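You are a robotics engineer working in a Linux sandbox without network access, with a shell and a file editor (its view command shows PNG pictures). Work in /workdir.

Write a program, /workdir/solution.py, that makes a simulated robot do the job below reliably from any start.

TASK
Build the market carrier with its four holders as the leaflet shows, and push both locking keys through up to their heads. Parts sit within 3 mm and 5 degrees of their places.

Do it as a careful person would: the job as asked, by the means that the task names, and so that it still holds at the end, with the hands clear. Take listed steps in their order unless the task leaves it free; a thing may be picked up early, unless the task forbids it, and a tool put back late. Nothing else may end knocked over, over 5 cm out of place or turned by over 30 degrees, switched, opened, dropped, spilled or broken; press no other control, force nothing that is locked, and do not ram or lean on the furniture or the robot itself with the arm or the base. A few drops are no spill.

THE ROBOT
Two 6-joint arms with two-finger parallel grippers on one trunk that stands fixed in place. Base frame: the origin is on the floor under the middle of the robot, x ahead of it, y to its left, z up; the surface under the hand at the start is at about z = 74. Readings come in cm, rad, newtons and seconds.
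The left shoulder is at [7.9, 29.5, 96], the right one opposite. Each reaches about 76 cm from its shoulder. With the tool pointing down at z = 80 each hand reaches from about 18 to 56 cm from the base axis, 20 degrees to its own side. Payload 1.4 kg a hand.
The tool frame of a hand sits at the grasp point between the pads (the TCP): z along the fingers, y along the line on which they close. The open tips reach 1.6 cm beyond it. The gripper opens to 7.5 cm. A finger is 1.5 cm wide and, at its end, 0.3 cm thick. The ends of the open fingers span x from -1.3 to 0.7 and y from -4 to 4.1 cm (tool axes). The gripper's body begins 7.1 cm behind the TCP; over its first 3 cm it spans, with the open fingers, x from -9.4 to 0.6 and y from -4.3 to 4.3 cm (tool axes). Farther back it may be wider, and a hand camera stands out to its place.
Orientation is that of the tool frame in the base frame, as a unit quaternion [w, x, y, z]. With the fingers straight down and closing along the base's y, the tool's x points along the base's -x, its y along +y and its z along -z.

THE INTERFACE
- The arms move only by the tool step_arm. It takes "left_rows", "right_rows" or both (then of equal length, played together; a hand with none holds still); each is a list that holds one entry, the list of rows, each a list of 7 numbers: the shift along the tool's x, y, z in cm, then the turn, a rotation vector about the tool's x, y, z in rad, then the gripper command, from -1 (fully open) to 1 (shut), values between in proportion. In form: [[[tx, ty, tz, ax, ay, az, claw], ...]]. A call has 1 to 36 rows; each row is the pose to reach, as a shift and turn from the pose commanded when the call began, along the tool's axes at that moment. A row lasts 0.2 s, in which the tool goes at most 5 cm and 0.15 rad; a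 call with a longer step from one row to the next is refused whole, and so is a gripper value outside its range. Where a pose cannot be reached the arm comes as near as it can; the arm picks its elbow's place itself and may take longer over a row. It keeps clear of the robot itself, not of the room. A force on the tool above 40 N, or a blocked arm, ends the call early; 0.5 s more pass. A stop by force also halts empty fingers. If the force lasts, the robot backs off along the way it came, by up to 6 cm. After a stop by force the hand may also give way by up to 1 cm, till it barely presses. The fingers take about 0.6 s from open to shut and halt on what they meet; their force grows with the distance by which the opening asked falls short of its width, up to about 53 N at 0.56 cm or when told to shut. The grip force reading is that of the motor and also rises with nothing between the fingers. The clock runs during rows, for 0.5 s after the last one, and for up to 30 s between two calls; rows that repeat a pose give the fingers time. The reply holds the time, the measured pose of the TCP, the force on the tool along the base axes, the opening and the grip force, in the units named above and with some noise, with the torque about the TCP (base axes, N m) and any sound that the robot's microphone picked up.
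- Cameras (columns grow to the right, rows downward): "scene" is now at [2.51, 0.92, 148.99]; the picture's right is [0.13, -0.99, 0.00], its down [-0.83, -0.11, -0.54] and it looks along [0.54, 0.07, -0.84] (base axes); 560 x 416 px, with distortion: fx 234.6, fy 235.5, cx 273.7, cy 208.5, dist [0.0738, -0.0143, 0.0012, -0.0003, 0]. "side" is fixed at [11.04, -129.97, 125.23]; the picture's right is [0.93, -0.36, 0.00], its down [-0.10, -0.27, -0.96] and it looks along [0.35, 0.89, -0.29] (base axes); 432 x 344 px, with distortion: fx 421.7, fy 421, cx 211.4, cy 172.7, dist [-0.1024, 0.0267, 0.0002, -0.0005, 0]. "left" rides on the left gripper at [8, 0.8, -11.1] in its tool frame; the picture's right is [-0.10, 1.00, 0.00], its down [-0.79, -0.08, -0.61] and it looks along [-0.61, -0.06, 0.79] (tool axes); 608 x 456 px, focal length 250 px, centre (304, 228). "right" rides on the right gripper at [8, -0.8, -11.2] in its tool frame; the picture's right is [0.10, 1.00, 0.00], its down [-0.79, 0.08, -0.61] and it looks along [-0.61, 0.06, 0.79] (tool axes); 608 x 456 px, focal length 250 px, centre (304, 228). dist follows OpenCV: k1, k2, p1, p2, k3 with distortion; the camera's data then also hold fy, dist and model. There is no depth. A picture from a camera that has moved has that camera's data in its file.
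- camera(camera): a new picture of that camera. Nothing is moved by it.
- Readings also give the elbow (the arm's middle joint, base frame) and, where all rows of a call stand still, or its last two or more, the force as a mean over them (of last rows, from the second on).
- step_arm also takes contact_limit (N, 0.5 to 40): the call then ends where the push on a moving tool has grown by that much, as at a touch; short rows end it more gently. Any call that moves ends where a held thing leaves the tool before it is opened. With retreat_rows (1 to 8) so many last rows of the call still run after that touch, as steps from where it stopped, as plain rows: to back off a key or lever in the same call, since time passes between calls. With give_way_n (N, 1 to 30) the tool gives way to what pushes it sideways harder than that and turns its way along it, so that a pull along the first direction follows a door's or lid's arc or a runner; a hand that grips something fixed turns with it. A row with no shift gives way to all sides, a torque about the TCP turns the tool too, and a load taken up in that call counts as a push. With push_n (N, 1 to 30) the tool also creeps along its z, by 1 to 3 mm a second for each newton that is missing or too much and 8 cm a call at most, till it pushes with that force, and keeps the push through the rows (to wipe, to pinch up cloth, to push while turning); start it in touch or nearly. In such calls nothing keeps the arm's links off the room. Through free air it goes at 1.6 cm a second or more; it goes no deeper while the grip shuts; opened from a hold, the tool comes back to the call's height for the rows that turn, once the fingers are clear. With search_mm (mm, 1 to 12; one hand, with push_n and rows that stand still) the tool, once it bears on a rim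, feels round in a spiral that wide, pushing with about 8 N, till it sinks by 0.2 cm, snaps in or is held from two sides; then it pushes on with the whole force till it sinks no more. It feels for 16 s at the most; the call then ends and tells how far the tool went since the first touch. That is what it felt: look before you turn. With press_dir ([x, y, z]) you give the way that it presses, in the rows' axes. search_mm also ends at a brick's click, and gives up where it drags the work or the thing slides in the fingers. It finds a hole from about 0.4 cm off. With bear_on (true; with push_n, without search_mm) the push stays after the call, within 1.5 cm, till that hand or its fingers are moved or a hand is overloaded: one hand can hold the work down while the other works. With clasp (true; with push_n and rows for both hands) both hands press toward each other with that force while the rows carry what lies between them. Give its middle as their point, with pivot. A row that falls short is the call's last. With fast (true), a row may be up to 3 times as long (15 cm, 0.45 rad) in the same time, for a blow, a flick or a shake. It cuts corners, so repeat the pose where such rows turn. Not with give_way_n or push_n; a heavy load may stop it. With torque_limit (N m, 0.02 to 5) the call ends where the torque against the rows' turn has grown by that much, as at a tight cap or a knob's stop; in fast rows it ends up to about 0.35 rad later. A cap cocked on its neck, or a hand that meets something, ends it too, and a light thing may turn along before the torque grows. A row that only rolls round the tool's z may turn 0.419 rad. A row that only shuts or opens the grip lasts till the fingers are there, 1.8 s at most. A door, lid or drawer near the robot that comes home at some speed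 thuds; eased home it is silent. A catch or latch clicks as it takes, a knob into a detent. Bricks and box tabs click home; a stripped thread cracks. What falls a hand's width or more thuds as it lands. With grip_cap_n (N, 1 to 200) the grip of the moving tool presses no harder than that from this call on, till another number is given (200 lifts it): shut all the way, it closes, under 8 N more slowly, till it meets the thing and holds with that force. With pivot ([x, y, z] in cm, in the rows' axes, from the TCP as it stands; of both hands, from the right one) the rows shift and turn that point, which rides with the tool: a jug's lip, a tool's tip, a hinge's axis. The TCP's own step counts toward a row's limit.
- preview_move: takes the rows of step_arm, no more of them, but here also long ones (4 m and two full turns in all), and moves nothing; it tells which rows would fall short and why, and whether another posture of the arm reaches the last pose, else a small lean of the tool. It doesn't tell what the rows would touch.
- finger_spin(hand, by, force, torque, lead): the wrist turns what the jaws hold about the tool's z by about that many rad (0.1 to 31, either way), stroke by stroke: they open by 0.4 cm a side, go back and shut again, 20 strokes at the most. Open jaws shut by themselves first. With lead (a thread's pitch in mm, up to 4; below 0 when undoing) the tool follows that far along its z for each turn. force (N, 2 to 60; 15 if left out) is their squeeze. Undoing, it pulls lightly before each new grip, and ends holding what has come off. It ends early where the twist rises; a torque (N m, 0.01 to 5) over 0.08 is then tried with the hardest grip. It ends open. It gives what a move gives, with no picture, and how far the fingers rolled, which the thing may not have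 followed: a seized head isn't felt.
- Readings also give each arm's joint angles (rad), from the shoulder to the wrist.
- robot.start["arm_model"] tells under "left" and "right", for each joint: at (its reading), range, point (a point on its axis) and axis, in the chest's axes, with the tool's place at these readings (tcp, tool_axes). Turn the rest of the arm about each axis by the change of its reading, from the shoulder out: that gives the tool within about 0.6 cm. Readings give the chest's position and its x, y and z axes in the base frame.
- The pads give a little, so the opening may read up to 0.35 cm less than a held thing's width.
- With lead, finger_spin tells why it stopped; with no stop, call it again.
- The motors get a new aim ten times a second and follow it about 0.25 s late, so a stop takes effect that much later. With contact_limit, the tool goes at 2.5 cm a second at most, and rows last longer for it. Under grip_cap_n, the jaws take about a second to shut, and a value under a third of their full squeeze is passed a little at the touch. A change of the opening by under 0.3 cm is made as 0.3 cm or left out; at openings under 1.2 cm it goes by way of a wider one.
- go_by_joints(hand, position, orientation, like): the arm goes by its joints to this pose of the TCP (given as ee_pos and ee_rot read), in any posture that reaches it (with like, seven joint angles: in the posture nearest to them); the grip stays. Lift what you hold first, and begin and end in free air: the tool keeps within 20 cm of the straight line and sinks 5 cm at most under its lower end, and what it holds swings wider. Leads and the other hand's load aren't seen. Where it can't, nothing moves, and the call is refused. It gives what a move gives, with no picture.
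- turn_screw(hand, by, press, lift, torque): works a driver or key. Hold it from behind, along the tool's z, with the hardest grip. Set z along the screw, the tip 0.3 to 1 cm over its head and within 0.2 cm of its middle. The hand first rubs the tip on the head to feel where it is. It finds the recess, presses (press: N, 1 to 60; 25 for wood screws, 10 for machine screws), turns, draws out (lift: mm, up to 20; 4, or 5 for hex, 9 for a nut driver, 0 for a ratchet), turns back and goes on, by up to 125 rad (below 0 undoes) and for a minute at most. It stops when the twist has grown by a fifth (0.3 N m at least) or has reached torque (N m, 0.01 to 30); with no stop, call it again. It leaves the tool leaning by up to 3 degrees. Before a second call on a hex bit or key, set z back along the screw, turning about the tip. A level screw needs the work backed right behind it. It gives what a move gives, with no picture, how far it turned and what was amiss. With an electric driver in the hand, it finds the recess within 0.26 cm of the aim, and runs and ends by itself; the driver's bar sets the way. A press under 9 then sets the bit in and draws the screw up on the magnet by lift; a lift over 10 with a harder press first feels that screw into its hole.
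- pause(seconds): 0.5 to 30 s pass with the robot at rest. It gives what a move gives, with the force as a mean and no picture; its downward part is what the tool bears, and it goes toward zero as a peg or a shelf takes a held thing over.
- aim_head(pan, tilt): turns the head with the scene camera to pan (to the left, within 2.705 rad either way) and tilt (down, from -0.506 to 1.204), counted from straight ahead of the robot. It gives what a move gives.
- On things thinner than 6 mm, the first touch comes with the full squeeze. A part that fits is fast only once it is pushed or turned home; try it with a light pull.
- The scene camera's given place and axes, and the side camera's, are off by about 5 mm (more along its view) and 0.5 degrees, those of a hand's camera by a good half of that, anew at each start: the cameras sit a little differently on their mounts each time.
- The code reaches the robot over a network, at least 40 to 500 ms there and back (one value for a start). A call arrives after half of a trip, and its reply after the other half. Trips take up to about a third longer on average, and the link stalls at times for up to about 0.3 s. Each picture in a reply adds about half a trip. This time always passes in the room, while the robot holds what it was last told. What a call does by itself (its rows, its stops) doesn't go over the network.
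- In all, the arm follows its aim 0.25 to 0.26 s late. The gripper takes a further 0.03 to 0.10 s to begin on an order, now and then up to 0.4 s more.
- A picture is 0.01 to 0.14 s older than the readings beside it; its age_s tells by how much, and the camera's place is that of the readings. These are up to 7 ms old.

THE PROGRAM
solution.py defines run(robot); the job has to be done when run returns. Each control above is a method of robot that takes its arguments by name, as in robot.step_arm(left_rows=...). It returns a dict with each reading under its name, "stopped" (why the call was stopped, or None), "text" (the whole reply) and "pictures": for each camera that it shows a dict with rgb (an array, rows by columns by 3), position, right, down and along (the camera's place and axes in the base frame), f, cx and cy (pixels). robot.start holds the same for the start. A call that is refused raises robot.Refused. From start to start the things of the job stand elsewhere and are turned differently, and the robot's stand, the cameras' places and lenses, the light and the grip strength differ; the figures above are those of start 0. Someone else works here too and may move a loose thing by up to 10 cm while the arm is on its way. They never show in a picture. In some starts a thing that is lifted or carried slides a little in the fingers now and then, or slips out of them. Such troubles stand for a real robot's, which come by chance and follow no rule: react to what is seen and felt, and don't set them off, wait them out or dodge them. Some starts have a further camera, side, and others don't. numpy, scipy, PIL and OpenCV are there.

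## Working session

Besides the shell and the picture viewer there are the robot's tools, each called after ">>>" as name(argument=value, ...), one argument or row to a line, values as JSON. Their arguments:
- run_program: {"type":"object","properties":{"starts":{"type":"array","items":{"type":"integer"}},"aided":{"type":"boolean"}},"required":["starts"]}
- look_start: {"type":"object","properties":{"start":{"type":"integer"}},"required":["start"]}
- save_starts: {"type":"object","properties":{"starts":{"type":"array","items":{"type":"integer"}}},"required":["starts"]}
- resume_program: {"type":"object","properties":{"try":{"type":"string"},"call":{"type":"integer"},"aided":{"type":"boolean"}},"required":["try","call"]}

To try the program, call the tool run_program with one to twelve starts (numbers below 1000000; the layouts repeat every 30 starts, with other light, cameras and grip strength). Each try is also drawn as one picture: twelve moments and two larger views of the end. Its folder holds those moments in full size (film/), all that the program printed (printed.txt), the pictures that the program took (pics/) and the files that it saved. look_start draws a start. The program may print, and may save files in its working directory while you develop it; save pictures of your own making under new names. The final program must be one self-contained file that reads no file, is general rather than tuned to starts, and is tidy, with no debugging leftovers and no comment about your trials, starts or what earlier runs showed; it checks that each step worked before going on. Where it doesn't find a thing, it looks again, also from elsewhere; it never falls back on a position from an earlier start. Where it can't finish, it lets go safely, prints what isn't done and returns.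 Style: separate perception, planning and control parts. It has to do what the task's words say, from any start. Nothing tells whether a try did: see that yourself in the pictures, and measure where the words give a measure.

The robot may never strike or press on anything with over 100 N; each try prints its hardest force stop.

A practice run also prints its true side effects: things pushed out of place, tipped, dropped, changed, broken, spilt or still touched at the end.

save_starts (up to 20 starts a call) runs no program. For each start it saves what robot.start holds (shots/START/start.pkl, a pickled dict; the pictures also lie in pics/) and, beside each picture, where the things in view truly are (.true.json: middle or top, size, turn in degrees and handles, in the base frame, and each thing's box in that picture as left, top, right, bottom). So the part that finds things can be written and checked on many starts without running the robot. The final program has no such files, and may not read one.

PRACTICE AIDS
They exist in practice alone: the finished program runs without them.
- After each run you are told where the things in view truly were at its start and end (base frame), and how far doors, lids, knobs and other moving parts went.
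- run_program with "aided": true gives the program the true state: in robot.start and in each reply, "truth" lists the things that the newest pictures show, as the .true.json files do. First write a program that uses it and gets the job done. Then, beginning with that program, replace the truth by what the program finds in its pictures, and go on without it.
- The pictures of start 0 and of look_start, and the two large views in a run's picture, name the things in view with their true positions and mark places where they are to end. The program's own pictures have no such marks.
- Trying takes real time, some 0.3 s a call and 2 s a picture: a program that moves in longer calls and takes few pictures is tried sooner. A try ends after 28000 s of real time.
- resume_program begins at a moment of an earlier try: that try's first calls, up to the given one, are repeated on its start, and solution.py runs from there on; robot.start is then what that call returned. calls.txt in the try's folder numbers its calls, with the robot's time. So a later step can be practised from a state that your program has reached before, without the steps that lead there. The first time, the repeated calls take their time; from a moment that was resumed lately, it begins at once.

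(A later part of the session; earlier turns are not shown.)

>>> run_program(
  starts=[64,59,44,43,45,61,46,71,60,38,42,55],
  aided=true,
)

```text
start 64: the program ran to its end; ended at 1519 s after 934 calls; force stops 0; side effects: none; picture: runs/036_start64/film.png
truly, at the start (base frame, cm): carrier floor middle [57.3, 2.4, 74.9], turned -84.0 degrees; long divider middle [54.4, -19.4, 77.4], turned -4.0 degrees; long divider middle [54.1, -23.6, 77.4], turned -4.0 degrees; long divider middle [53.8, -27.8, 77.4], turned -4.0 degrees; cross divider middle [53.5, -32.0, 77.0], turned -4.0 degrees; carrier upright middle [53.5, -44.0, 85.3], turned 98.0 degrees; locking key middle [32.8, -7.4, 74.9], turned 27.0 degrees; carrier upright middle [69.2, -17.8, 85.3], turned 177.0 degrees; locking key middle [33.9, 19.4, 74.9], turned 155.0 degrees; handle bar middle [39.7, 1.0, 74.8], turned -87.0 degrees; stall card middle [39.1, -24.6, 77.9], turned -94.0 degrees; seat block middle [35.4, 28.6, 75.6], turned -7.0 degrees; market holder middle [48.0, 38.3, 81.9], turned -7.0 degrees; seat block middle [37.6, 37.1, 75.6], turned -115.0 degrees; market holder middle [45.4, 24.8, 81.9], turned -17.0 degrees; seat block middle [62.8, 48.7, 75.6], turned -30.0 degrees
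truly, at the end (base frame, cm): carrier floor middle [48.0, 2.0, 74.9], turned -83.0 degrees; long divider middle [48.0, 2.0, 77.4], turned 97.0 degrees; long divider middle [38.6, 0.9, 77.4], turned 97.0 degrees; long divider middle [57.3, 3.1, 77.4], turned 97.0 degrees; cross divider middle [47.9, 2.0, 77.8], turned 7.0 degrees; carrier upright middle [46.5, 13.8, 85.8], turned 97.0 degrees; locking key middle [46.6, 13.5, 96.1], turned 97.0 degrees; carrier upright middle [49.3, -9.7, 85.8], turned -83.0 degrees; locking key middle [49.3, -9.4, 96.2], turned -83.0 degrees; handle bar middle [47.9, 2.1, 94.4], turned -83.0 degrees; stall card middle [47.9, 2.0, 96.7], turned -83.0 degrees; seat block middle [43.6, -4.1, 76.4], turned -84.0 degrees; market holder middle [53.4, -2.8, 83.7], turned 7.0 degrees; seat block middle [53.5, -2.9, 76.4], turned -83.0 degrees; market holder middle [52.1, 8.2, 83.7], turned 7.0 degrees; seat block middle [52.2, 8.2, 76.4], turned -84.0 degrees
Mishap: a thing was not where it had been
calls 934 t 1519.0

start 59: the program ran to its end; ended at 1798 s after 973 calls; force stops 0; side effects: none; picture: runs/036_start59/film.png
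truly, at the start (base frame, cm): carrier floor middle [56.0, -3.5, 74.9], turned -90.0 degrees; long divider middle [52.6, -22.2, 77.4], turned 4.0 degrees; long divider middle [52.9, -26.4, 77.4], turned 4.0 degrees; long divider middle [53.2, -30.6, 77.4], turned 4.0 degrees; cross divider middle [53.5, -34.8, 77.0], turned 4.0 degrees; carrier upright middle [70.1, -45.1, 85.3], turned -107.0 degrees; locking key middle [43.2, 21.0, 74.9], turned -98.0 degrees; carrier upright middle [42.4, -48.0, 85.3], turned -47.0 degrees; locking key middle [34.1, -14.6, 74.9], turned 78.0 degrees; handle bar middle [40.6, -3.5, 74.8], turned -90.0 degrees; stall card middle [38.3, -29.5, 77.9], turned -86.0 degrees; seat block middle [33.9, 3.9, 75.6], turned 23.0 degrees; market holder middle [40.7, 41.5, 81.9], turned -112.0 degrees; market holder middle [53.2, 19.0, 81.9], turned -2.0 degrees; seat block middle [51.4, 34.8, 75.6], turned -113.0 degrees; market holder middle [63.1, 19.1, 81.9], turned 0.0 degrees
truly, at the end (base frame, cm): carrier floor middle [46.0, -1.5, 74.9], turned -93.0 degrees; long divider middle [55.4, -1.9, 77.4], turned 87.0 degrees; long divider middle [46.0, -1.5, 77.4], turned 87.0 degrees; long divider middle [36.6, -1.0, 77.4], turned 87.0 degrees; cross divider middle [46.0, -1.5, 77.8], turned -3.0 degrees; carrier upright middle [46.6, 10.3, 85.8], turned -93.0 degrees; locking key middle [45.4, -13.0, 96.2], turned -93.0 degrees; carrier upright middle [45.4, -13.3, 85.8], turned 87.0 degrees; locking key middle [46.5, 10.0, 96.1], turned 87.0 degrees; handle bar middle [46.0, -1.4, 94.4], turned -93.0 degrees; stall card middle [46.0, -1.5, 96.7], turned -92.0 degrees; seat block middle [50.7, -7.3, 76.4], turned -93.0 degrees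; market holder middle [40.6, -6.7, 83.7], turned 177.0 degrees; seat block middle [41.3, 4.4, 76.4], turned 87.0 degrees; market holder middle [51.1, 4.0, 83.7], turned -3.0 degrees; seat block middle [40.7, -6.8, 76.4], turned 87.0 degrees
calls 973 t 1797.9

start 44: the program ran to its end; ended at 2193 s after 1065 calls; force stops 0; side effects: none; picture: runs/036_start44/film.png
truly, at the start (base frame, cm): carrier floor middle [56.5, -3.0, 74.9], turned -97.0 degrees; long divider middle [54.8, -24.3, 77.4], turned 0.0 degrees; long divider middle [54.8, -28.5, 77.4], turned 0.0 degrees; long divider middle [54.8, -32.7, 77.4], turned 0.0 degrees; cross divider middle [54.8, -36.9, 77.0], turned 0.0 degrees; carrier upright middle [36.0, -20.2, 85.3], turned 171.0 degrees; locking key middle [35.1, -9.6, 74.9], turned 46.0 degrees; carrier upright middle [69.4, -45.1, 85.3], turned -129.0 degrees; locking key middle [34.0, -28.2, 74.9], turned 67.0 degrees; handle bar middle [40.8, -3.7, 74.8], turned -90.0 degrees; stall card middle [40.0, -30.6, 77.9], turned -90.0 degrees; seat block middle [43.0, 17.9, 75.6], turned 9.0 degrees; market holder middle [53.6, 33.2, 81.9], turned 86.0 degrees; seat block middle [40.0, 25.8, 75.6], turned -111.0 degrees; market holder middle [51.7, 19.1, 81.9], turned 0.0 degrees; seat block middle [37.5, 36.5, 75.6], turned 47.0 degrees
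truly, at the end (base frame, cm): carrier floor middle [46.0, -1.6, 74.9], turned -96.0 degrees; long divider middle [36.6, -0.5, 77.4], turned 84.0 degrees; long divider middle [45.9, -1.5, 77.4], turned 84.0 degrees; long divider middle [55.3, -2.5, 77.4], turned 84.0 degrees; cross divider middle [45.9, -1.5, 77.8], turned -6.0 degrees; carrier upright middle [47.3, 10.2, 85.8], turned 84.0 degrees; locking key middle [47.2, 9.9, 96.1], turned 84.0 degrees; carrier upright middle [44.7, -13.3, 85.8], turned -96.0 degrees; locking key middle [44.7, -13.0, 96.2], turned -96.0 degrees; handle bar middle [46.0, -1.5, 94.4], turned -96.0 degrees; stall card middle [46.0, -1.5, 96.7], turned -96.0 degrees; seat block middle [40.4, -6.6, 76.4], turned -96.0 degrees; market holder middle [51.4, 3.4, 83.7], turned -6.0 degrees; seat block middle [51.5, 3.5, 76.4], turned -96.0 degrees; market holder middle [50.2, -7.5, 83.7], turned -6.0 degrees; seat block middle [50.3, -7.7, 76.4], turned 83.0 degrees
Mishap: a thing was not where it had been
Mishap: the left arm was stopped
Mishap: the left arm was stopped
Mishap: no clear path for the left arm
Mishap: a thing was not where it had been
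calls 1065 t 2192.9

start 43: the program ran to its end; ended at 1550 s after 877 calls; force stops 0; side effects: none; picture: runs/036_start43/film.png
truly, at the start (base frame, cm): carrier floor middle [51.2, 1.5, 74.9], turned -92.0 degrees; long divider middle [45.1, -19.5, 77.4], turned -5.0 degrees; long divider middle [44.7, -23.7, 77.4], turned -5.0 degrees; long divider middle [44.3, -27.8, 77.4], turned -5.0 degrees; cross divider middle [43.9, -32.0, 77.0], turned -5.0 degrees; carrier upright middle [64.4, -41.2, 85.3], turned -46.0 degrees; locking key middle [29.2, -8.7, 74.9], turned -150.0 degrees; carrier upright middle [45.0, -45.2, 85.3], turned -27.0 degrees; locking key middle [29.9, 0.1, 74.9], turned 32.0 degrees; handle bar middle [35.6, 1.5, 74.8], turned -90.0 degrees; stall card middle [29.7, -24.4, 77.9], turned -95.0 degrees; seat block middle [30.0, 20.0, 75.6], turned -177.0 degrees; market holder middle [46.6, 37.4, 81.9], turned -112.0 degrees; seat block middle [36.1, 49.4, 75.6], turned 119.0 degrees; market holder middle [45.7, 22.7, 81.9], turned -108.0 degrees; seat block middle [34.3, 37.7, 75.6], turned -154.0 degrees
truly, at the end (base frame, cm): carrier floor middle [46.1, -0.2, 74.9], turned -94.0 degrees; long divider middle [55.5, -0.8, 77.4], turned 86.0 degrees; long divider middle [46.1, -0.1, 77.4], turned 86.0 degrees; long divider middle [36.7, 0.6, 77.4], turned 86.0 degrees; cross divider middle [46.1, -0.1, 77.8], turned -4.0 degrees; carrier upright middle [47.0, 11.6, 85.8], turned -94.0 degrees; locking key middle [45.2, -11.6, 96.2], turned -94.0 degrees; carrier upright middle [45.2, -11.9, 85.8], turned 86.0 degrees; locking key middle [46.9, 11.3, 96.1], turned 86.0 degrees; handle bar middle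 [46.1, -0.1, 94.4], turned -94.0 degrees; stall card middle [46.0, -0.1, 96.7], turned -94.0 degrees; seat block middle [50.7, -6.1, 76.4], turned 85.0 degrees; market holder middle [50.5, -6.1, 83.7], turned 175.0 degrees; seat block middle [51.5, 5.0, 76.4], turned 86.0 degrees; market holder middle [40.8, -5.2, 83.7], turned 176.0 degrees; seat block middle [41.5, 5.8, 76.4], turned 85.0 degrees
calls 877 t 1550.3

start 45: the program ran to its end; ended at 1609 s after 1017 calls; force stops 0; side effects: none; picture: runs/036_start45/film.png
truly, at the start (base frame, cm): carrier floor middle [50.0, 2.4, 74.9], turned -89.0 degrees; long divider middle [43.3, -22.4, 77.4], turned 2.0 degrees; long divider middle [43.5, -26.6, 77.4], turned 2.0 degrees; long divider middle [43.6, -30.8, 77.4], turned 2.0 degrees; cross divider middle [43.7, -35.0, 77.0], turned 2.0 degrees; carrier upright middle [28.4, -13.1, 85.3], turned -35.0 degrees; locking key middle [28.8, 18.9, 74.9], turned 112.0 degrees; carrier upright middle [65.6, -33.3, 85.3], turned -20.0 degrees; locking key middle [28.7, -5.1, 74.9], turned 75.0 degrees; handle bar middle [34.8, 1.4, 74.8], turned -87.0 degrees; stall card middle [28.7, -29.2, 77.9], turned -88.0 degrees; seat block middle [34.7, 27.4, 75.6], turned -89.0 degrees; market holder middle [48.0, 37.1, 81.9], turned 4.0 degrees; seat block middle [35.4, 50.0, 75.6], turned -87.0 degrees; market holder middle [47.2, 24.5, 81.9], turned -18.0 degrees; seat block middle [46.2, 49.2, 75.6], turned 111.0 degrees
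truly, at the end (base frame, cm): carrier floor middle [45.8, 1.3, 74.9], turned -89.0 degrees; long divider middle [55.3, 1.4, 77.4], turned 91.0 degrees; long divider middle [36.5, 1.2, 77.4], turned 91.0 degrees; long divider middle [45.8, 1.3, 77.4], turned 91.0 degrees; cross divider middle [45.8, 1.3, 77.8], turned 1.0 degrees; carrier upright middle [45.7, 13.1, 85.8], turned -89.0 degrees; locking key middle [45.7, 12.8, 96.1], turned 91.0 degrees; carrier upright middle [46.0, -10.5, 85.8], turned 91.0 degrees; locking key middle [46.0, -10.2, 96.1], turned -89.0 degrees; handle bar middle [45.8, 1.4, 94.4], turned -89.0 degrees; stall card middle [46.0, 1.3, 96.7], turned -89.0 degrees; seat block middle [50.7, 7.0, 76.4], turned -89.0 degrees; market holder middle [50.7, -4.1, 83.7], turned 1.0 degrees; seat block middle [40.9, -4.3, 76.4], turned 91.0 degrees; market holder middle [50.6, 6.9, 83.7], turned 1.0 degrees; seat block middle [50.9, -4.2, 76.4], turned 91.0 degrees
Mishap: the left arm was stopped
Mishap: a thing was not where it had been
Not in place: a stall card
calls 1017 t 1609.0

start 61: the program ran to its end; ended at 2076 s after 1101 calls; force stops 0; side effects: none; picture: runs/036_start61/film.png
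truly, at the start (base frame, cm): carrier floor middle [51.7, 4.8, 74.9], turned -90.0 degrees; long divider middle [43.1, -15.4, 77.4], turned 0.0 degrees; long divider middle [43.1, -19.6, 77.4], turned 0.0 degrees; long divider middle [43.1, -23.8, 77.4], turned 0.0 degrees; cross divider middle [43.1, -28.0, 77.0], turned 0.0 degrees; carrier upright middle [61.2, -38.5, 85.3], turned -14.0 degrees; locking key middle [28.4, 15.2, 74.9], turned 33.0 degrees; carrier upright middle [53.8, -41.2, 85.3], turned 158.0 degrees; locking key middle [28.7, -1.5, 74.9], turned 10.0 degrees; handle bar middle [35.0, 7.1, 74.8], turned -88.0 degrees; stall card middle [28.3, -21.7, 77.9], turned -90.0 degrees; seat block middle [59.4, 43.9, 75.6], turned -68.0 degrees; market holder middle [47.9, 41.3, 81.9], turned -2.0 degrees; seat block middle [38.4, 44.3, 75.6], turned 19.0 degrees; market holder middle [44.5, 26.4, 81.9], turned -18.0 degrees; seat block middle [36.4, 52.9, 75.6], turned 40.0 degrees
truly, at the end (base frame, cm): carrier floor middle [46.3, 3.4, 74.9], turned -90.0 degrees; long divider middle [55.7, 3.3, 77.4], turned 90.0 degrees; long divider middle [46.3, 3.3, 77.4], turned 90.0 degrees; long divider middle [36.9, 3.3, 77.4], turned 90.0 degrees; cross divider middle [46.2, 3.3, 77.8], turned 0.0 degrees; carrier upright middle [46.2, 15.2, 85.8], turned -90.0 degrees; locking key middle [46.3, -8.1, 96.2], turned -90.0 degrees; carrier upright middle [46.3, -8.4, 85.8], turned -90.0 degrees; locking key middle [46.2, 14.9, 96.2], turned 90.0 degrees; handle bar middle [46.2, 3.3, 94.4], turned -90.0 degrees; stall card middle [46.2, 3.2, 96.7], turned -90.0 degrees; seat block middle [41.2, 9.0, 76.4], turned -90.0 degrees; market holder middle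 [51.1, -2.3, 83.7], turned 0.0 degrees; seat block middle [41.3, -2.2, 76.4], turned -90.0 degrees; market holder middle [51.1, 9.0, 83.7], turned 0.0 degrees; seat block middle [51.2, 9.0, 76.4], turned 90.0 degrees
Mishap: the left arm was stopped
Mishap: a thing was not where it had been
Mishap: the upright's seat is out of reach
calls 1101 t 2076.1

start 46: the program did not end by itself; ended at 435 s after 175 calls; force stops 0; side effects: cr block3 is still touched; picture: runs/036_start46/film.png
truly, at the start (base frame, cm): carrier floor middle [50.8, 5.8, 74.9], turned -90.0 degrees; long divider middle [43.4, -15.8, 77.4], turned 6.0 degrees; long divider middle [43.9, -20.0, 77.4], turned 6.0 degrees; long divider middle [44.3, -24.2, 77.4], turned 6.0 degrees; cross divider middle [44.8, -28.3, 77.0], turned 6.0 degrees; carrier upright middle [66.3, -3.7, 74.7], turned -62.0 degrees; locking key middle [36.3, 34.0, 74.9], turned 1.0 degrees; carrier upright middle [67.2, -21.3, 85.3], turned -36.0 degrees; locking key middle [29.0, 24.5, 74.9], turned -23.0 degrees; handle bar middle [33.8, 6.6, 74.8], turned -82.0 degrees; stall card middle [29.3, -23.7, 77.9], turned -84.0 degrees; seat block middle [38.6, 28.6, 75.6], turned 94.0 degrees; market holder middle [51.3, 42.4, 81.9], turned -8.0 degrees; seat block middle [39.3, 40.0, 75.6], turned -91.0 degrees; market holder middle [48.0, 27.3, 81.9], turned 2.0 degrees; seat block middle [33.0, 50.8, 75.6], turned 128.0 degrees
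truly, at the end (base frame, cm): carrier floor middle [46.0, 4.4, 74.9], turned -89.0 degrees; long divider middle [43.4, -15.8, 77.4], turned 6.0 degrees; long divider middle [43.9, -20.0, 77.4], turned 6.0 degrees; long divider middle [44.3, -24.2, 77.4], turned 6.0 degrees; cross divider middle [44.8, -28.3, 77.0], turned 6.0 degrees; carrier upright middle [62.8, -9.1, 74.7], turned -112.0 degrees; locking key middle [36.3, 34.0, 74.9], turned 1.0 degrees; carrier upright middle [67.2, -21.3, 85.3], turned -36.0 degrees; locking key middle [29.0, 24.5, 74.9], turned -23.0 degrees; handle bar middle [40.6, -43.6, 74.8], turned -171.0 degrees; stall card middle [29.3, -23.7, 77.9], turned -84.0 degrees; seat block middle [38.6, 28.6, 75.6], turned 94.0 degrees; market holder middle [51.3, 42.4, 81.9], turned -8.0 degrees; seat block middle [39.3, 40.0, 75.6], turned -91.0 degrees; market holder middle [48.0, 27.3, 81.9], turned 2.0 degrees; seat block middle [33.0, 50.8, 75.6], turned 128.0 degrees

start 71: the program ran to its end; ended at 1695 s after 921 calls; force stops 0; side effects: none; picture: runs/036_start71/film.png
truly, at the start (base frame, cm): carrier floor middle [57.2, -6.4, 74.9], turned -90.0 degrees; long divider middle [54.8, -24.3, 77.4], turned 0.0 degrees; long divider middle [54.8, -28.5, 77.4], turned 0.0 degrees; long divider middle [54.8, -32.7, 77.4], turned 0.0 degrees; cross divider middle [54.8, -36.9, 77.0], turned 0.0 degrees; carrier upright middle [34.9, -32.8, 85.3], turned 151.0 degrees; locking key middle [34.5, 5.6, 74.9], turned -158.0 degrees; carrier upright middle [69.8, -33.5, 85.3], turned 166.0 degrees; locking key middle [41.0, 15.2, 74.9], turned -78.0 degrees; handle bar middle [41.2, -3.7, 74.8], turned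 -92.0 degrees; stall card middle [40.0, -30.6, 77.9], turned -90.0 degrees; seat block middle [39.3, 31.0, 75.6], turned 42.0 degrees; market holder middle [51.7, 31.9, 81.9], turned 0.0 degrees; seat block middle [63.5, 44.3, 75.6], turned -101.0 degrees; market holder middle [53.0, 14.6, 81.9], turned -2.0 degrees; seat block middle [43.6, 22.5, 75.6], turned -22.0 degrees
truly, at the end (base frame, cm): carrier floor middle [46.2, -7.0, 74.9], turned -92.0 degrees; long divider middle [55.5, -7.4, 77.4], turned 88.0 degrees; long divider middle [46.2, -7.0, 77.4], turned 88.0 degrees; long divider middle [36.8, -6.6, 77.4], turned 88.0 degrees; cross divider middle [46.1, -7.0, 77.8], turned -2.0 degrees; carrier upright middle [46.6, 4.8, 85.8], turned 88.0 degrees; locking key middle [46.6, 4.4, 96.1], turned 88.0 degrees; carrier upright middle [45.7, -18.8, 85.8], turned -92.0 degrees; locking key middle [45.7, -18.5, 96.1], turned -92.0 degrees; handle bar middle [46.1, -7.0, 94.4], turned -92.0 degrees; stall card middle [46.1, -6.9, 96.7], turned -92.0 degrees; seat block middle [51.4, -1.6, 76.4], turned 88.0 degrees; market holder middle [51.3, -1.5, 83.7], turned -2.0 degrees; seat block middle [41.4, -1.2, 76.4], turned 87.0 degrees; market holder middle [50.8, -12.8, 83.7], turned -3.0 degrees; seat block middle [40.9, -12.4, 76.4], turned -93.0 degrees
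Mishap: a thing was not where it had been
calls 921 t 1695.1

start 60: the program ran to its end; ended at 1935 s after 1157 calls; force stops 0; side effects: none; picture: runs/036_start60/film.png
truly, at the start (base frame, cm): carrier floor middle [58.6, -2.7, 74.9], turned -90.0 degrees; long divider middle [55.4, -25.8, 77.4], turned -7.0 degrees; long divider middle [54.8, -30.0, 77.4], turned -7.0 degrees; long divider middle [54.3, -34.2, 77.4], turned -7.0 degrees; cross divider middle [53.7, -38.3, 77.0], turned -7.0 degrees; carrier upright middle [70.7, -43.1, 85.3], turned -15.0 degrees; locking key middle [35.8, -15.2, 74.9], turned 160.0 degrees; carrier upright middle [51.1, -50.9, 85.3], turned 61.0 degrees; locking key middle [35.5, 3.9, 74.9], turned 4.0 degrees; handle bar middle [41.7, -4.7, 74.8], turned -90.0 degrees; stall card middle [39.8, -30.2, 77.9], turned -97.0 degrees; seat block middle [38.0, 35.9, 75.6], turned -81.0 degrees; market holder middle [50.1, 31.7, 81.9], turned 19.0 degrees; seat block middle [45.4, 46.3, 75.6], turned 162.0 degrees; market holder middle [49.3, 18.3, 81.9], turned 3.0 degrees; seat block middle [37.1, 22.7, 75.6], turned 172.0 degrees
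truly, at the end (base frame, cm): carrier floor middle [47.7, -6.3, 74.9], turned -93.0 degrees; long divider middle [57.1, -6.9, 77.4], turned 87.0 degrees; long divider middle [38.3, -5.9, 77.4], turned 87.0 degrees; long divider middle [47.7, -6.4, 77.4], turned 87.0 degrees; cross divider middle [47.7, -6.3, 77.8], turned -3.0 degrees; carrier upright middle [47.1, -18.1, 85.8], turned 87.0 degrees; locking key middle [47.1, -17.8, 96.2], turned -93.0 degrees; carrier upright middle [48.3, 5.5, 85.8], turned 87.0 degrees; locking key middle [48.3, 5.2, 96.1], turned 87.0 degrees; handle bar middle [47.6, -6.3, 94.4], turned -93.0 degrees; stall card middle [47.6, -6.3, 96.7], turned -92.0 degrees; seat block middle [42.4, -11.6, 76.4], turned -92.0 degrees; market holder middle [52.8, -0.9, 83.7], turned -2.0 degrees; seat block middle [43.0, -0.5, 76.4], turned 87.0 degrees; market holder middle [52.2, -12.1, 83.7], turned -3.0 degrees; seat block middle [53.0, -1.0, 76.4], turned 87.0 degrees
Mishap: the right arm was stopped
Mishap: the right arm was stopped
Mishap: the right arm was stopped
calls 1157 t 1934.9

start 38: the program ran to its end; ended at 1520 s after 927 calls; force stops 0; side effects: none; picture: runs/036_start38/film.png
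truly, at the start (base frame, cm): carrier floor middle [52.9, 0.5, 74.9], turned -89.0 degrees; long divider middle [49.6, -18.2, 77.4], turned -1.0 degrees; long divider middle [49.5, -22.4, 77.4], turned -1.0 degrees; long divider middle [49.4, -26.6, 77.4], turned -1.0 degrees; cross divider middle [49.3, -30.9, 77.0], turned -1.0 degrees; carrier upright middle [63.7, -33.9, 85.3], turned 168.0 degrees; locking key middle [28.9, 22.8, 74.9], turned 112.0 degrees; carrier upright middle [37.8, -29.2, 78.6], turned 92.0 degrees; locking key middle [30.2, -7.1, 74.9], turned -122.0 degrees; handle bar middle [37.0, 1.2, 74.8], turned -84.0 degrees; stall card middle [34.6, -24.0, 77.9], turned -92.0 degrees; seat block middle [36.7, 23.0, 75.6], turned 77.0 degrees; market holder middle [50.1, 40.9, 81.9], turned 28.0 degrees; seat block middle [36.0, 48.7, 75.6], turned 8.0 degrees; market holder middle [46.1, 24.5, 81.9], turned 3.0 degrees; seat block middle [36.2, 36.1, 75.6], turned 20.0 degrees
truly, at the end (base frame, cm): carrier floor middle [46.0, -0.2, 74.9], turned -92.0 degrees; long divider middle [55.4, -0.5, 77.4], turned 88.0 degrees; long divider middle [46.0, -0.2, 77.4], turned 88.0 degrees; long divider middle [36.6, 0.1, 77.4], turned 88.0 degrees; cross divider middle [46.0, -0.2, 77.8], turned -2.0 degrees; carrier upright middle [45.6, -11.9, 85.8], turned -92.0 degrees; locking key middle [46.3, 11.3, 96.2], turned 88.0 degrees; carrier upright middle [46.3, 11.7, 85.8], turned 88.0 degrees; locking key middle [45.6, -11.6, 96.1], turned -92.0 degrees; handle bar middle [45.9, -0.1, 94.4], turned -92.0 degrees; stall card middle [45.9, 0.0, 96.7], turned -91.0 degrees; seat block middle [41.1, 5.6, 76.4], turned 88.0 degrees; market holder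 middle [50.7, -5.8, 83.7], turned -3.0 degrees; seat block middle [51.1, 5.3, 76.4], turned -92.0 degrees; market holder middle [51.0, 5.3, 83.7], turned -2.0 degrees; seat block middle [40.8, -5.6, 76.4], turned -92.0 degrees
Mishap: a thing was not where it had been
calls 927 t 1520.1

start 42: the program ran to its end; ended at 1514 s after 858 calls; force stops 0; side effects: none; picture: runs/036_start42/film.png
truly, at the start (base frame, cm): carrier floor middle [46.0, 5.8, 74.9], turned -90.0 degrees; long divider middle [43.4, -12.0, 77.4], turned 0.0 degrees; long divider middle [43.4, -16.2, 77.4], turned 0.0 degrees; long divider middle [43.4, -20.4, 77.4], turned 0.0 degrees; cross divider middle [43.5, -24.6, 77.0], turned 0.0 degrees; carrier upright middle [36.4, -37.9, 85.3], turned -81.0 degrees; locking key middle [27.1, 42.3, 74.9], turned 162.0 degrees; carrier upright middle [58.2, -38.4, 85.3], turned -146.0 degrees; locking key middle [23.0, -12.4, 74.9], turned -53.0 degrees; handle bar middle [30.6, 6.5, 74.8], turned -90.0 degrees; stall card middle [28.6, -18.4, 77.9], turned -90.0 degrees; seat block middle [31.2, 54.1, 75.6], turned 29.0 degrees; market holder middle [39.0, 40.9, 81.9], turned 6.0 degrees; seat block middle [23.9, 22.7, 75.6], turned -121.0 degrees; market holder middle [41.7, 29.1, 81.9], turned 0.0 degrees; seat block middle [49.1, 47.0, 75.6], turned 119.0 degrees
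truly, at the end (base frame, cm): carrier floor middle [46.1, 5.7, 74.9], turned -90.0 degrees; long divider middle [55.5, 5.7, 77.4], turned -90.0 degrees; long divider middle [46.1, 5.7, 77.4], turned 90.0 degrees; long divider middle [36.7, 5.7, 77.4], turned 90.0 degrees; cross divider middle [46.1, 5.7, 77.8], turned 0.0 degrees; carrier upright middle [46.1, -6.1, 85.8], turned 90.0 degrees; locking key middle [46.0, 17.2, 96.1], turned 90.0 degrees; carrier upright middle [46.0, 17.5, 85.8], turned -90.0 degrees; locking key middle [46.1, -5.8, 96.1], turned -90.0 degrees; handle bar middle [46.0, 5.7, 94.4], turned 90.0 degrees; stall card middle [46.0, 5.7, 96.7], turned -90.0 degrees; seat block middle [51.0, 0.2, 76.4], turned -90.0 degrees; market holder middle [50.9, 0.1, 83.7], turned 0.0 degrees; seat block middle [41.1, 0.1, 76.4], turned 90.0 degrees; market holder middle [50.9, 11.3, 83.7], turned 0.0 degrees; seat block middle [51.0, 11.3, 76.4], turned 90.0 degrees
Mishap: the left arm fell short
calls 858 t 1513.7

start 55: the program did not end by itself; ended at 912 s after 461 calls; force stops 0; side effects: cr rail1 is still touched; picture: runs/036_start55/film.png
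truly, at the start (base frame, cm): carrier floor middle [45.2, 2.4, 74.9], turned -89.0 degrees; long divider middle [47.5, -20.2, 77.4], turned -10.0 degrees; long divider middle [46.8, -24.4, 77.4], turned -10.0 degrees; long divider middle [46.1, -28.5, 77.4], turned -10.0 degrees; cross divider middle [45.4, -32.6, 77.0], turned -10.0 degrees; carrier upright middle [28.6, -13.7, 76.3], turned 94.0 degrees; locking key middle [21.6, 4.0, 74.9], turned 77.0 degrees; carrier upright middle [61.3, -17.8, 75.4], turned -160.0 degrees; locking key middle [22.2, -6.9, 74.9], turned 90.0 degrees; handle bar middle [27.6, 0.7, 74.8], turned -86.0 degrees; stall card middle [31.8, -24.0, 77.9], turned -99.0 degrees; seat block middle [29.1, 35.3, 75.6], turned -170.0 degrees; market holder middle [39.4, 36.7, 81.9], turned -19.0 degrees; seat block middle [46.9, 50.6, 75.6], turned -39.0 degrees; market holder middle [33.9, 23.8, 81.9], turned 0.0 degrees; seat block middle [29.1, 48.9, 75.6], turned -94.0 degrees
truly, at the end (base frame, cm): carrier floor middle [45.2, 2.4, 74.9], turned -89.0 degrees; long divider middle [54.6, 2.6, 77.4], turned -89.0 degrees; long divider middle [45.5, 2.1, 81.6], turned 91.0 degrees; long divider middle [46.1, -28.5, 77.4], turned -10.0 degrees; cross divider middle [45.4, -32.6, 77.0], turned -10.0 degrees; carrier upright middle [23.9, -40.7, 74.7], turned -90.0 degrees; locking key middle [21.6, 4.0, 74.9], turned 77.0 degrees; carrier upright middle [43.4, -48.1, 74.7], turned 179.0 degrees; locking key middle [22.2, -6.9, 74.9], turned 90.0 degrees; handle bar middle [27.6, 0.7, 74.8], turned -86.0 degrees; stall card middle [31.8, -24.0, 77.9], turned -100.0 degrees; seat block middle [50.1, 8.1, 76.4], turned -89.0 degrees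; market holder middle [39.4, 36.7, 81.9], turned -19.0 degrees; seat block middle [40.4, -3.3, 76.4], turned -89.0 degrees; market holder middle [35.7, 25.0, 81.9], turned 74.0 degrees; seat block middle [50.3, -3.1, 76.4], turned 91.0 degrees
```

```bash
cd /workdir; ls runs | tail -14; for s in 46 55; do ls runs/036_start$s | head -8; tail -5 runs/036_start$s/calls.txt; cat runs/036_start$s/printed.txt | tail -5; done; free -g; nproc; dmesg 2>/dev/null | tail -5
```

```text
034_start69
035_start47
036_start38
036_start42
036_start43
036_start44
036_start45
036_start46
036_start55
036_start59
036_start60
036_start61
036_start64
036_start71
calls.txt
film
film.png
o001.jpg
o002.jpg
o003.jpg
o004.jpg
o006.jpg
171 427.9 s step_arm
172 430.0 s step_arm
173 431.7 s step_arm
174 433.8 s step_arm
175 435.1 s camera
calls.txt
film
film.png
o001.jpg
o002.jpg
o003.jpg
o004.jpg
o005.jpg
457 903.4 s camera
458 906.0 s step_arm
459 906.4 s camera
460 907.2 s camera
461 912.1 s step_arm
               total        used        free      shared  buff/cache   available
Mem:               3           0           3           0           0           3
Swap:              0           0           0
2
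```

```bash
cd /workdir; wc -l src/*.py; cat dev.py | head -120; cat tr.sh
```

```text
   119 src/a_geometry.py
   174 src/b_arm.py
    97 src/c0_shape.py
   187 src/c1_kit.py
   220 src/d0_vision.py
   250 src/d1_scene.py
   293 src/d2_finder.py
    87 src/d3_stock.py
   149 src/e0_collision.py
   119 src/e1_grasps.py
   128 src/e1b_seats.py
   476 src/e2_planner.py
   219 src/f0_arm.py
   169 src/g0_survey.py
   206 src/g1_handling.py
   168 src/g2_fitting.py
   316 src/g3_job.py
  3377 total
import pickle,time,traceback,os,base64,zlib
np.set_printoptions(suppress=True,linewidth=200,precision=2)
LOG=[]; NP=[0]; CUR={}
class Spy:
    def __init__(s,r): s.r=r; s.start=r.start; s.Refused=r.Refused; s.truth=r.start.get('truth'); s.t=0; s.n=0
    def __getattr__(s,k):
        def f(**kw):
            rep=getattr(s.r,k)(**kw); s.n+=1
            if rep.get('truth'): s.truth=rep['truth']
            s.t=rep.get('t',s.t)
            if k=='go_by_joints': say('  AIM #%d'%s.n,kw['hand'],np.round(kw['position'],0))
            if k in('step_arm','go_by_joints'):
                extra={a:b for a,b in rep.items() if not a.startswith(('left_','right_','chest','head')) and 'allow a turn' not in a and 'stops so far' not in a and a not in('t','text','pictures','truth','stopped')}
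                if extra or rep['stopped']: say('    !',s.n,rep['stopped'],extra)
            return rep
        return f
def say(*a):
    with open('trace.txt','a') as f: print(*a,file=f)
def overlay(sc,pic,name):
    s=2; im=cv2.resize(pic.rgb[:,:,::-1],None,fx=s,fy=s,interpolation=cv2.INTER_CUBIC); im=np.uint8(255*(im/255)**.75); scr=sc.screens(pic)
    for t in sc.known():
        si=sc.sight(pic,t,scr)
        for u in si.traced(EYE)[0]: cv2.circle(im,tuple(np.int32(((u+.5)*s-.5)*16)),14,(0,255,0) if t in pic.fits else (255,0,255),-1,cv2.LINE_AA,4)
    cv2.imwrite(name,im,[cv2.IMWRITE_JPEG_QUALITY,80])
def hook(cls,name,before=None,after=None):
    f=getattr(cls,name)
    def g(s,*a,**k):
        if before: before(s,*a,**k)
        r=f(s,*a,**k)
        if after: after(s,r,*a,**k)
        return r
    setattr(cls,name,g)
def fmt(T):
    v=to_vector(T); return '[%.1f %.1f %.1f|%.1f %.1f %.1f]'%(*v[:3]*10,*np.degrees(v[3:]))
def state(x,tag,force=False):
    if 'seat' not in CUR: return say('    %s #%d'%(tag,x.rig.robot.n))
    h,seat=CUR['hold'],CUR['seat']; arm=x.arms[h.hand]
    if not h.thing.known: return
    say('    %s #%d'%(tag,x.rig.robot.n),fmt(x.offset(h.thing,seat)),'sway%s'%((x.seat_pose(seat)-x.planned_pose(seat))[:3,3]@x.planned_pose(seat)[:3,:3]*10).round(1) if seat.bearers else '','F%s'%arm.force.round() if force else '')
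def a_look(x,pic,cam):
    if x.planner.unexplored: return
    NP[0]+=1
    if cam!='scene' or pic.misses: overlay(x.scene,pic,'o%03d.jpg'%NP[0])
    pass; th=x.scene.held('left') or x.scene.held('right') or (CUR['hold'].thing if 'hold' in CUR else None)
    g=lambda t:'%d/%d'%(pic.fits[t].hits,pic.fits[t].count) if t in pic.fits else 'MISS' if t in pic.misses else '-'
    state(x,'o%d%s %s fl %s'%(NP[0],cam[0],g(th) if th else '',g(x.floor))+''.join(' !'+t.name.split()[-1][:3]+'*'*int(t.missed) for t in pic.misses))
def b_reach(x,hold):
    CUR.pop('seat',None); CUR['hold']=hold; T=hold.tool(x.scene.pose(hold.thing))
    say('REACH #%d t%.0f'%(x.rig.robot.n,x.rig.robot.t),hold.thing.name,T[:3,3].round(1),hold.hand,'c%.2f w%.1f'%(hold.cost,hold.width),apply(hold.grasp,PAD_MIDDLE).round(1),'z',T[:3,2].round(1))
def a_reach(x,r,hold): say('    at',fmt(shift(*-PAD_MIDDLE)@inverse(hold.tool(x.scene.pose(hold.thing)))@x.arms[hold.hand].tool()@shift(*PAD_MIDDLE)))
def a_pick(x,r,hold,*a): say('    held',fmt(inverse(shift(*PAD_MIDDLE))@hold.thing.local@hold.grasp@shift(*PAD_MIDDLE)),'gap',x.arms[hold.hand].gap)
def b_insert(x,hold,seat): CUR.update(hold=hold,seat=seat,tries=0); say('  INSERT',seat.place[:3,3].round(1),'z',(x.seat_pose(seat)@hold.grasp)[:3,2].round(1))
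def truth_of(x,thing):
    m=apply(x.scene.pose(thing),thing.shape.middle); c=[t for t in x.rig.robot.truth or [] if np.linalg.norm(m-t['centre'])<2.5 and t['name'].split()[-1]==thing.name.split()[-1]]
    return (c[0]['centre'],c[0]['yaw'],c[0]['tilt'],c[0]['foot_top_z']) if c else ()
def a_insert(x,r,hold,seat): say('  DONE',hold.thing.name,'tries',CUR['tries'],'short %.2f'%seat.short,*truth_of(x,hold.thing)); CUR.pop('seat')
def b_go_in(x,*a): CUR['tries']+=1; say('   try',CUR['tries'])
def a_play(arm,r,*a,**k): LOG.append((arm.rig.robot.n,arm.hand,arm.command,arm.q,arm.way,arm.force,arm.gap,getattr(arm.rig.scene.held(arm.hand),'name',None)))
def snap(x):
    sc=x.scene; ix=lambda t:t if t is None or t in SIDE else sc.things.index(t)
    return dict(arms={h:dict({k:v for k,v in vars(a).items() if k not in('rig','friction')},fr=vars(a.friction)) for h,a in x.arms.items()},
        models={h:(m.nominal_seat,m.errors) for h,m in sc.arms.items()},head=sc.head,cov=sc.covariance,things=[(ix(t.parent),t.local) for t in sc.things],
        table=x.stock.table,leaflet=x.stock.leaflet,seats=[(ix(s.thing),s.short) for s in x.seats],n=x.rig.robot.n)
def save(x):
    if x.hold is None and x.seats and x.rig.robot.n!=CUR.get('saved'): CUR['saved']=x.rig.robot.n; pickle.dump(snap(x),open('s%04d.pkl'%x.rig.robot.n,'wb'))
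def restore(robot,d):
    spy=Spy(robot); spy.start=dict(robot.start,pictures={h:robot.camera(camera=h)['pictures'][h] for h in SIDE}); spy.n=d['n']+2
    if 'left_ee_pos' not in spy.start: spy.start.update({k:v for k,v in robot.pause(seconds=.5).items() if k!='pictures'}); spy.n+=1
    x=Builder(spy); sc=x.scene; th=lambda i:i if i is None or i in SIDE else sc.things[i]
    for h,a in x.arms.items():
        v=dict(d['arms'][h]); vars(a.friction).update(v.pop('fr')); vars(a).update(v); sc.arms[h].nominal_seat,sc.arms[h].errors=d['models'][h]
    sc.head,sc.covariance,sc.postures=d['head'],d['cov'],x.rig.postures()
    for t,(p,l) in zip(sc.things,d['things']): t.parent,t.local=th(p),l
    x.stock.table,x.stock.leaflet=d['table'],d['leaflet']; sc.furniture=[(LEAFLET,d['leaflet'],.3)]
    x.planner.room=surroundings(d['table'])+moved_boxes(d['leaflet'],LEAFLET.boxes); x.planner.unexplored=[]
    x.seats=leaflet_seats(np.sign(sc.pose(x.floor)[0,1]))
    for s,(t,short) in zip(x.seats,d['seats']): s.thing,s.short=th(t),short
    return x
hook(Explorer,'look',after=a_look); hook(Handler,'reach',b_reach,a_reach); hook(Handler,'pick',after=a_pick); hook(Fitter,'insert',b_insert,a_insert); hook(Fitter,'go_in',b_go_in)
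hook(Fitter,'work_in',lambda x,*a:state(x,'start'),lambda x,r,*a:state(x,'worked %s'%r,True)); hook(Arm,'play',after=a_play)
hook(Handler,'set_down',lambda x,h,s:say('  SET',s[:3,3].round(1),'up%.0f'%s[2,2])); hook(Handler,'slide_floor',lambda x,g:say('SLIDE',g[:3,3].round(1)))
hook(Fitter,'squeeze_home',lambda x,s:say('SQUEEZE short %.2f'%s.short),lambda x,r,s:say('  DONE squeeze short %.2f'%s.short,'gaps',[round(l[6],2) for l in LOG[-6:]],*truth_of(x,s.thing)))
hook(Explorer,'find_again',lambda x,*ts:[say('FIND #%d'%x.rig.robot.n,t.name,x.scene.pose(t)[:3,3].round(1)) for t in ts],lambda x,r,*ts:[say('  FOUND',x.scene.pose(t)[:3,3].round(1),'up%.1f'%x.scene.pose(t)[2,2]) for t in ts])
hook(Explorer,'confirm',lambda x,t:say('  CONFIRM?',t.name,apply(x.scene.pose(t),t.shape.middle).round(1),'up',x.scene.pose(t)[2,:3]),lambda x,r,t:say('  CONFIRMED',r,*(truth_of(x,t) if r else ())))
def a_survey(x,r):
    out=[]
    for t in x.rig.robot.start.get('truth') or []:
        d=min([np.linalg.norm(apply(x.scene.pose(k),k.shape.middle)-t['centre']) for k in x.scene.known() if k.name.split()[-1]==t['name'].split()[-1]]+[99])
        if d>.8: out.append('%s %.1f'%(t['name'],d))
    say('SURVEY #%d missing'%x.rig.robot.n,[t.name for t in x.stock.missing()],'off',out,'least seen',sorted((t.seen,t.name[-5:]) for t in x.scene.known())[:2])
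hook(Explorer,'survey',after=a_survey)
hook(Handler,'pass_on',lambda x,a,T,b:say('  PASS',apply(T,a.thing.shape.middle).round(1),'w%.1f c%.1f'%(b.width,b.cost),apply(b.grasp,PAD_MIDDLE).round(1)),lambda x,r,a,T,b:a_pick(x,r,b))
hook(Handler,'lower',lambda x,h,s:(say('    lower',s[:3,3].round(1)),a_pick(x,0,h)))
hook(Handler,'shove',lambda x,h,w:say('SLIDE shove',w.round(1)))
hook(Builder,'recover',lambda x:(CUR.pop('seat',None),say('RECOVER #%d'%x.rig.robot.n)))
hook(Builder,'misplaced',after=lambda x,r:say('FINAL',[NAMES[s.shape] for s in r],*[NAMES[s.shape].split()[-1][:3]+fmt(inverse(x.planned_pose(s))@x.scene.pose(s.thing)) for s in x.seats[12:]]))
for m in ('fill','draw_in','finish'): hook(Builder,m,lambda x,*a:save(x))
_print=print
def print(*a,**k):
    _print(*a,**k)
    if not k: say('>>',*a)
_run=run
def run(robot):
    spy=Spy(robot)
    try: _run(spy)
    finally: pickle.dump(LOG,open('log.pkl','wb')); print('calls',spy.n,'t',spy.t)
#!/bin/sh
# short trace of a run folder
grep -E "REACH|DONE|>>|! |FIND|FOUND|CONFIRM|SURVEY|SLIDE|SQUEEZE|FINAL|SET|RECOVER|PASS|AIM" runs/$1/trace.txt | sed -E 's/ short 0.00.*//; s/ +/ /g; s/\[ /[/g; s/ z \[.*//; s/ gaps .*//; s/seat block/blk/; s/locking key/key/; s/ divider//; s/REACH //; s/ t[0-9]+ / /' | awk '/^ DONE/{printf " ok%s", $NF; next} /^ SET/{printf "%s",$0; next} {printf "\n%s",$0}' | cut -c1-${2:-170}; echo
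```

```bash
cd /workdir; for s in 46 55; do echo == $s; ./tr.sh 036_start$s 150 | tail -22; tail -6 runs/036_start$s/trace.txt | cut -c1-200; ls -la --time-style=full-iso runs/036_start$s | sort -k6,7 | tail -5; done; cat /sys/fs/cgroup/memory.max /sys/fs/cgroup/memory.events /sys/fs/cgroup/memory.peak 2>/dev/null; df -h /workdir /tmp; du -sh runs
```

```text
== 46

 CONFIRM? upright [66.2 -3.9 74.7] up [-1. -0. -0.]
 CONFIRMED True [66.3, -3.7, 74.7] -62.0 90 [74.0, 75.4]
SURVEY #49 missing [] off [] least seen [(5, 'block'), (6, 'block')]
#49 handle bar [33.6 6. 76.1] right c1.35 w3.4 [0. 0. 1.4] SET [40. -43.8 74. ] up1
SLIDE [45. 3.9 74. ]
#79 carrier floor [41.9 0.5 76.5] left c0.31 w4.3 [-5.6 8.7 2. ]
SLIDE shove [-4. 2.1 0. ]
#95 upright [68. -7.5 77.1] right c1.59 w0.0 [-2. -2.7 8.7]
FIND #111 upright [64.6 -15.3 74.7]
 CONFIRM? upright [62.8 -2.5 74.7] up [-1. -0. 0.]
 AIM #130 right [63. -7. 99.]
 CONFIRMED True [63.0, -2.3, 74.7] -109.0 90 [74.0, 75.4]
 FOUND [58.9 -13.2 74.7] up0.0
SLIDE shove [0.1 -7.5 0. ]
#131 upright [63.1 6.9 75.9] left c1.93 w0.0 [-0.6 2.4 20.7]
FIND #143 upright [59. -13.2 74.7]
 CONFIRM? upright [62.6 -9.3 74.7] up [1. 0. 0.]
 CONFIRMED True [62.8, -9.1, 74.7] -112.0 90 [74.0, 75.4]
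 FOUND [58.2 -19.8 74.7] up0.0
#162 blk [39.7 51.3 76.8] left c1.70 w5.3 [0. 0. 2.4]

    o50s 26/29 fl 170/203 #164
    o51l 98/109 fl - #166
    o52s 22/30 fl 170/203 #167
    o53l 68/73 fl 11/13 #169
    o54s 13/15 fl 170/203 #170
    at [-1.2 -0.0 0.7|-0.2 -0.2 -0.2]
-rw-r--r--   1 agent agent  109756 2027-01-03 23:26:01.650023186 +0000 o053.jpg
-rw-r--r--   1 agent agent    3057 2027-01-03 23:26:03.969599613 +0000 trace.txt
drwxr-xr-x   2 agent agent    4096 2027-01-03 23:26:30.953600599 +0000 pics
drwxr-xr-x   2 agent agent    4096 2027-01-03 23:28:32.229605032 +0000 film
drwxr-xr-x   4 agent agent    4096 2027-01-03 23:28:32.557605044 +0000 .
== 55
 CONFIRM? upright [61.1 -16.9 75.4] up [-0.95 -0.31 0. ]
 CONFIRMED True [61.3, -17.8, 75.4] -160.0 90 [74.0, 76.8]
 CONFIRM? upright [28.4 -12.9 76.3] up [-0.98 0.14 0.13]
 CONFIRMED True [28.6, -13.7, 76.3] 94.0 83 [73.8, 78.7]
SURVEY #57 missing [] off ['carrier floor 0.9', 'long 0.9', 'carrier upright 0.8', 'carrier upright 1.0', 'key 0.8', 'handle bar 0.8', 'stall card 0.8
#57 upright [59.5 -14. 77. ] right c4.84 w4.6 [1. 0. 15.] SET [32.2 -47.2 74.7] up0
#85 upright [30.9 -10.9 77.8] right c3.04 w4.6 [-0.3 -0. 15. ] SET [23.7 -28.7 74.7] up0
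#113 blk [28.4 49.2 77. ] left c1.80 w4.4 [0. 0. 2.4] ok1
#147 blk [28.5 36.4 76.9] left c1.12 w5.3 [0. 0. 2.1] SET [50.3 22.2 74. ] up1
#175 blk [50.3 22.3 76.9] left c1.90 w4.4 [0. 0. 2.1] ok1
#214 holder [58.8 42.9 87.7] left c0.70 w0.7 [0. -3.5 13.2]
 AIM #219 left [55. 39. 100.] SET [27.4 49.2 74. ] up1
#245 blk [46.2 51.7 76.9] left c1.68 w4.4 [0. 0. 2.1] SET [45.6 49.5 74. ] up1
#273 blk [45.6 49.8 77.2] left c1.55 w4.4 [0. 0. 2.4] ok1
#306 holder [29.8 25.2 87.9] left c0.57 w0.7 [0. -3.5 13.2]
 AIM #308 left [35. 30. 116.] SET [35.1 25.9 74. ] up1
#336 blk [24.4 22.6 76.9] left c4.67 w4.4 [0. 0. 2.1] SET [24.8 22.1 74. ] up1
#362 blk [24.8 22.2 76.9] left c1.52 w4.4 [0. 0. 2.1] ok1
#396 long [41.7 -18.4 79.1] left c1.60 w0.8 [5. 0. 3.7] ok1
#438 long [44.5 -23.1 79.3] right c0.77 w0.8 [-1.6 0. 3.7]
 AIM #440 left [35. 30. 116.]

    held [-0.6 0.0 -0.7|-0.6 0.1 0.4] gap 0.67
  INSERT [ 0. -0.  1.] z [-0.   0.5 -0.9]
    o184r 53/73 fl 310/332 #456 [-56.6 -33.4 78.3|-2.1 1.9 -20.8]  
    o185s 28/37 fl 88/109 #457 [-56.8 -33.3 78.2|-2.1 2.0 -20.8]  
    o186r 62/76 fl 195/203 #459 [-2.8 -2.2 44.9|-0.2 0.6 -0.1]  
    o187s 30/35 fl 85/107 #460 [-3.1 -2.1 44.6|-0.2 0.9 -0.1]  
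-rw-r--r--   1 agent agent  143195 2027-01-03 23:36:28.799726665 +0000 o186.jpg
drwxr-xr-x   2 agent agent   20480 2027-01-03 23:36:29.905622491 +0000 pics
-rw-r--r--   1 agent agent   12624 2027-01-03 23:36:30.021622495 +0000 trace.txt
drwxr-xr-x   2 agent agent    4096 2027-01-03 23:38:25.221626705 +0000 film
drwxr-xr-x   4 agent agent    4096 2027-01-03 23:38:25.261626707 +0000 .
Filesystem      Size  Used Avail Use% Mounted on
/dev/vda        252G  8.8G   73G  11% /
/dev/vda        252G  8.8G   73G  11% /
7.3G	runs
```

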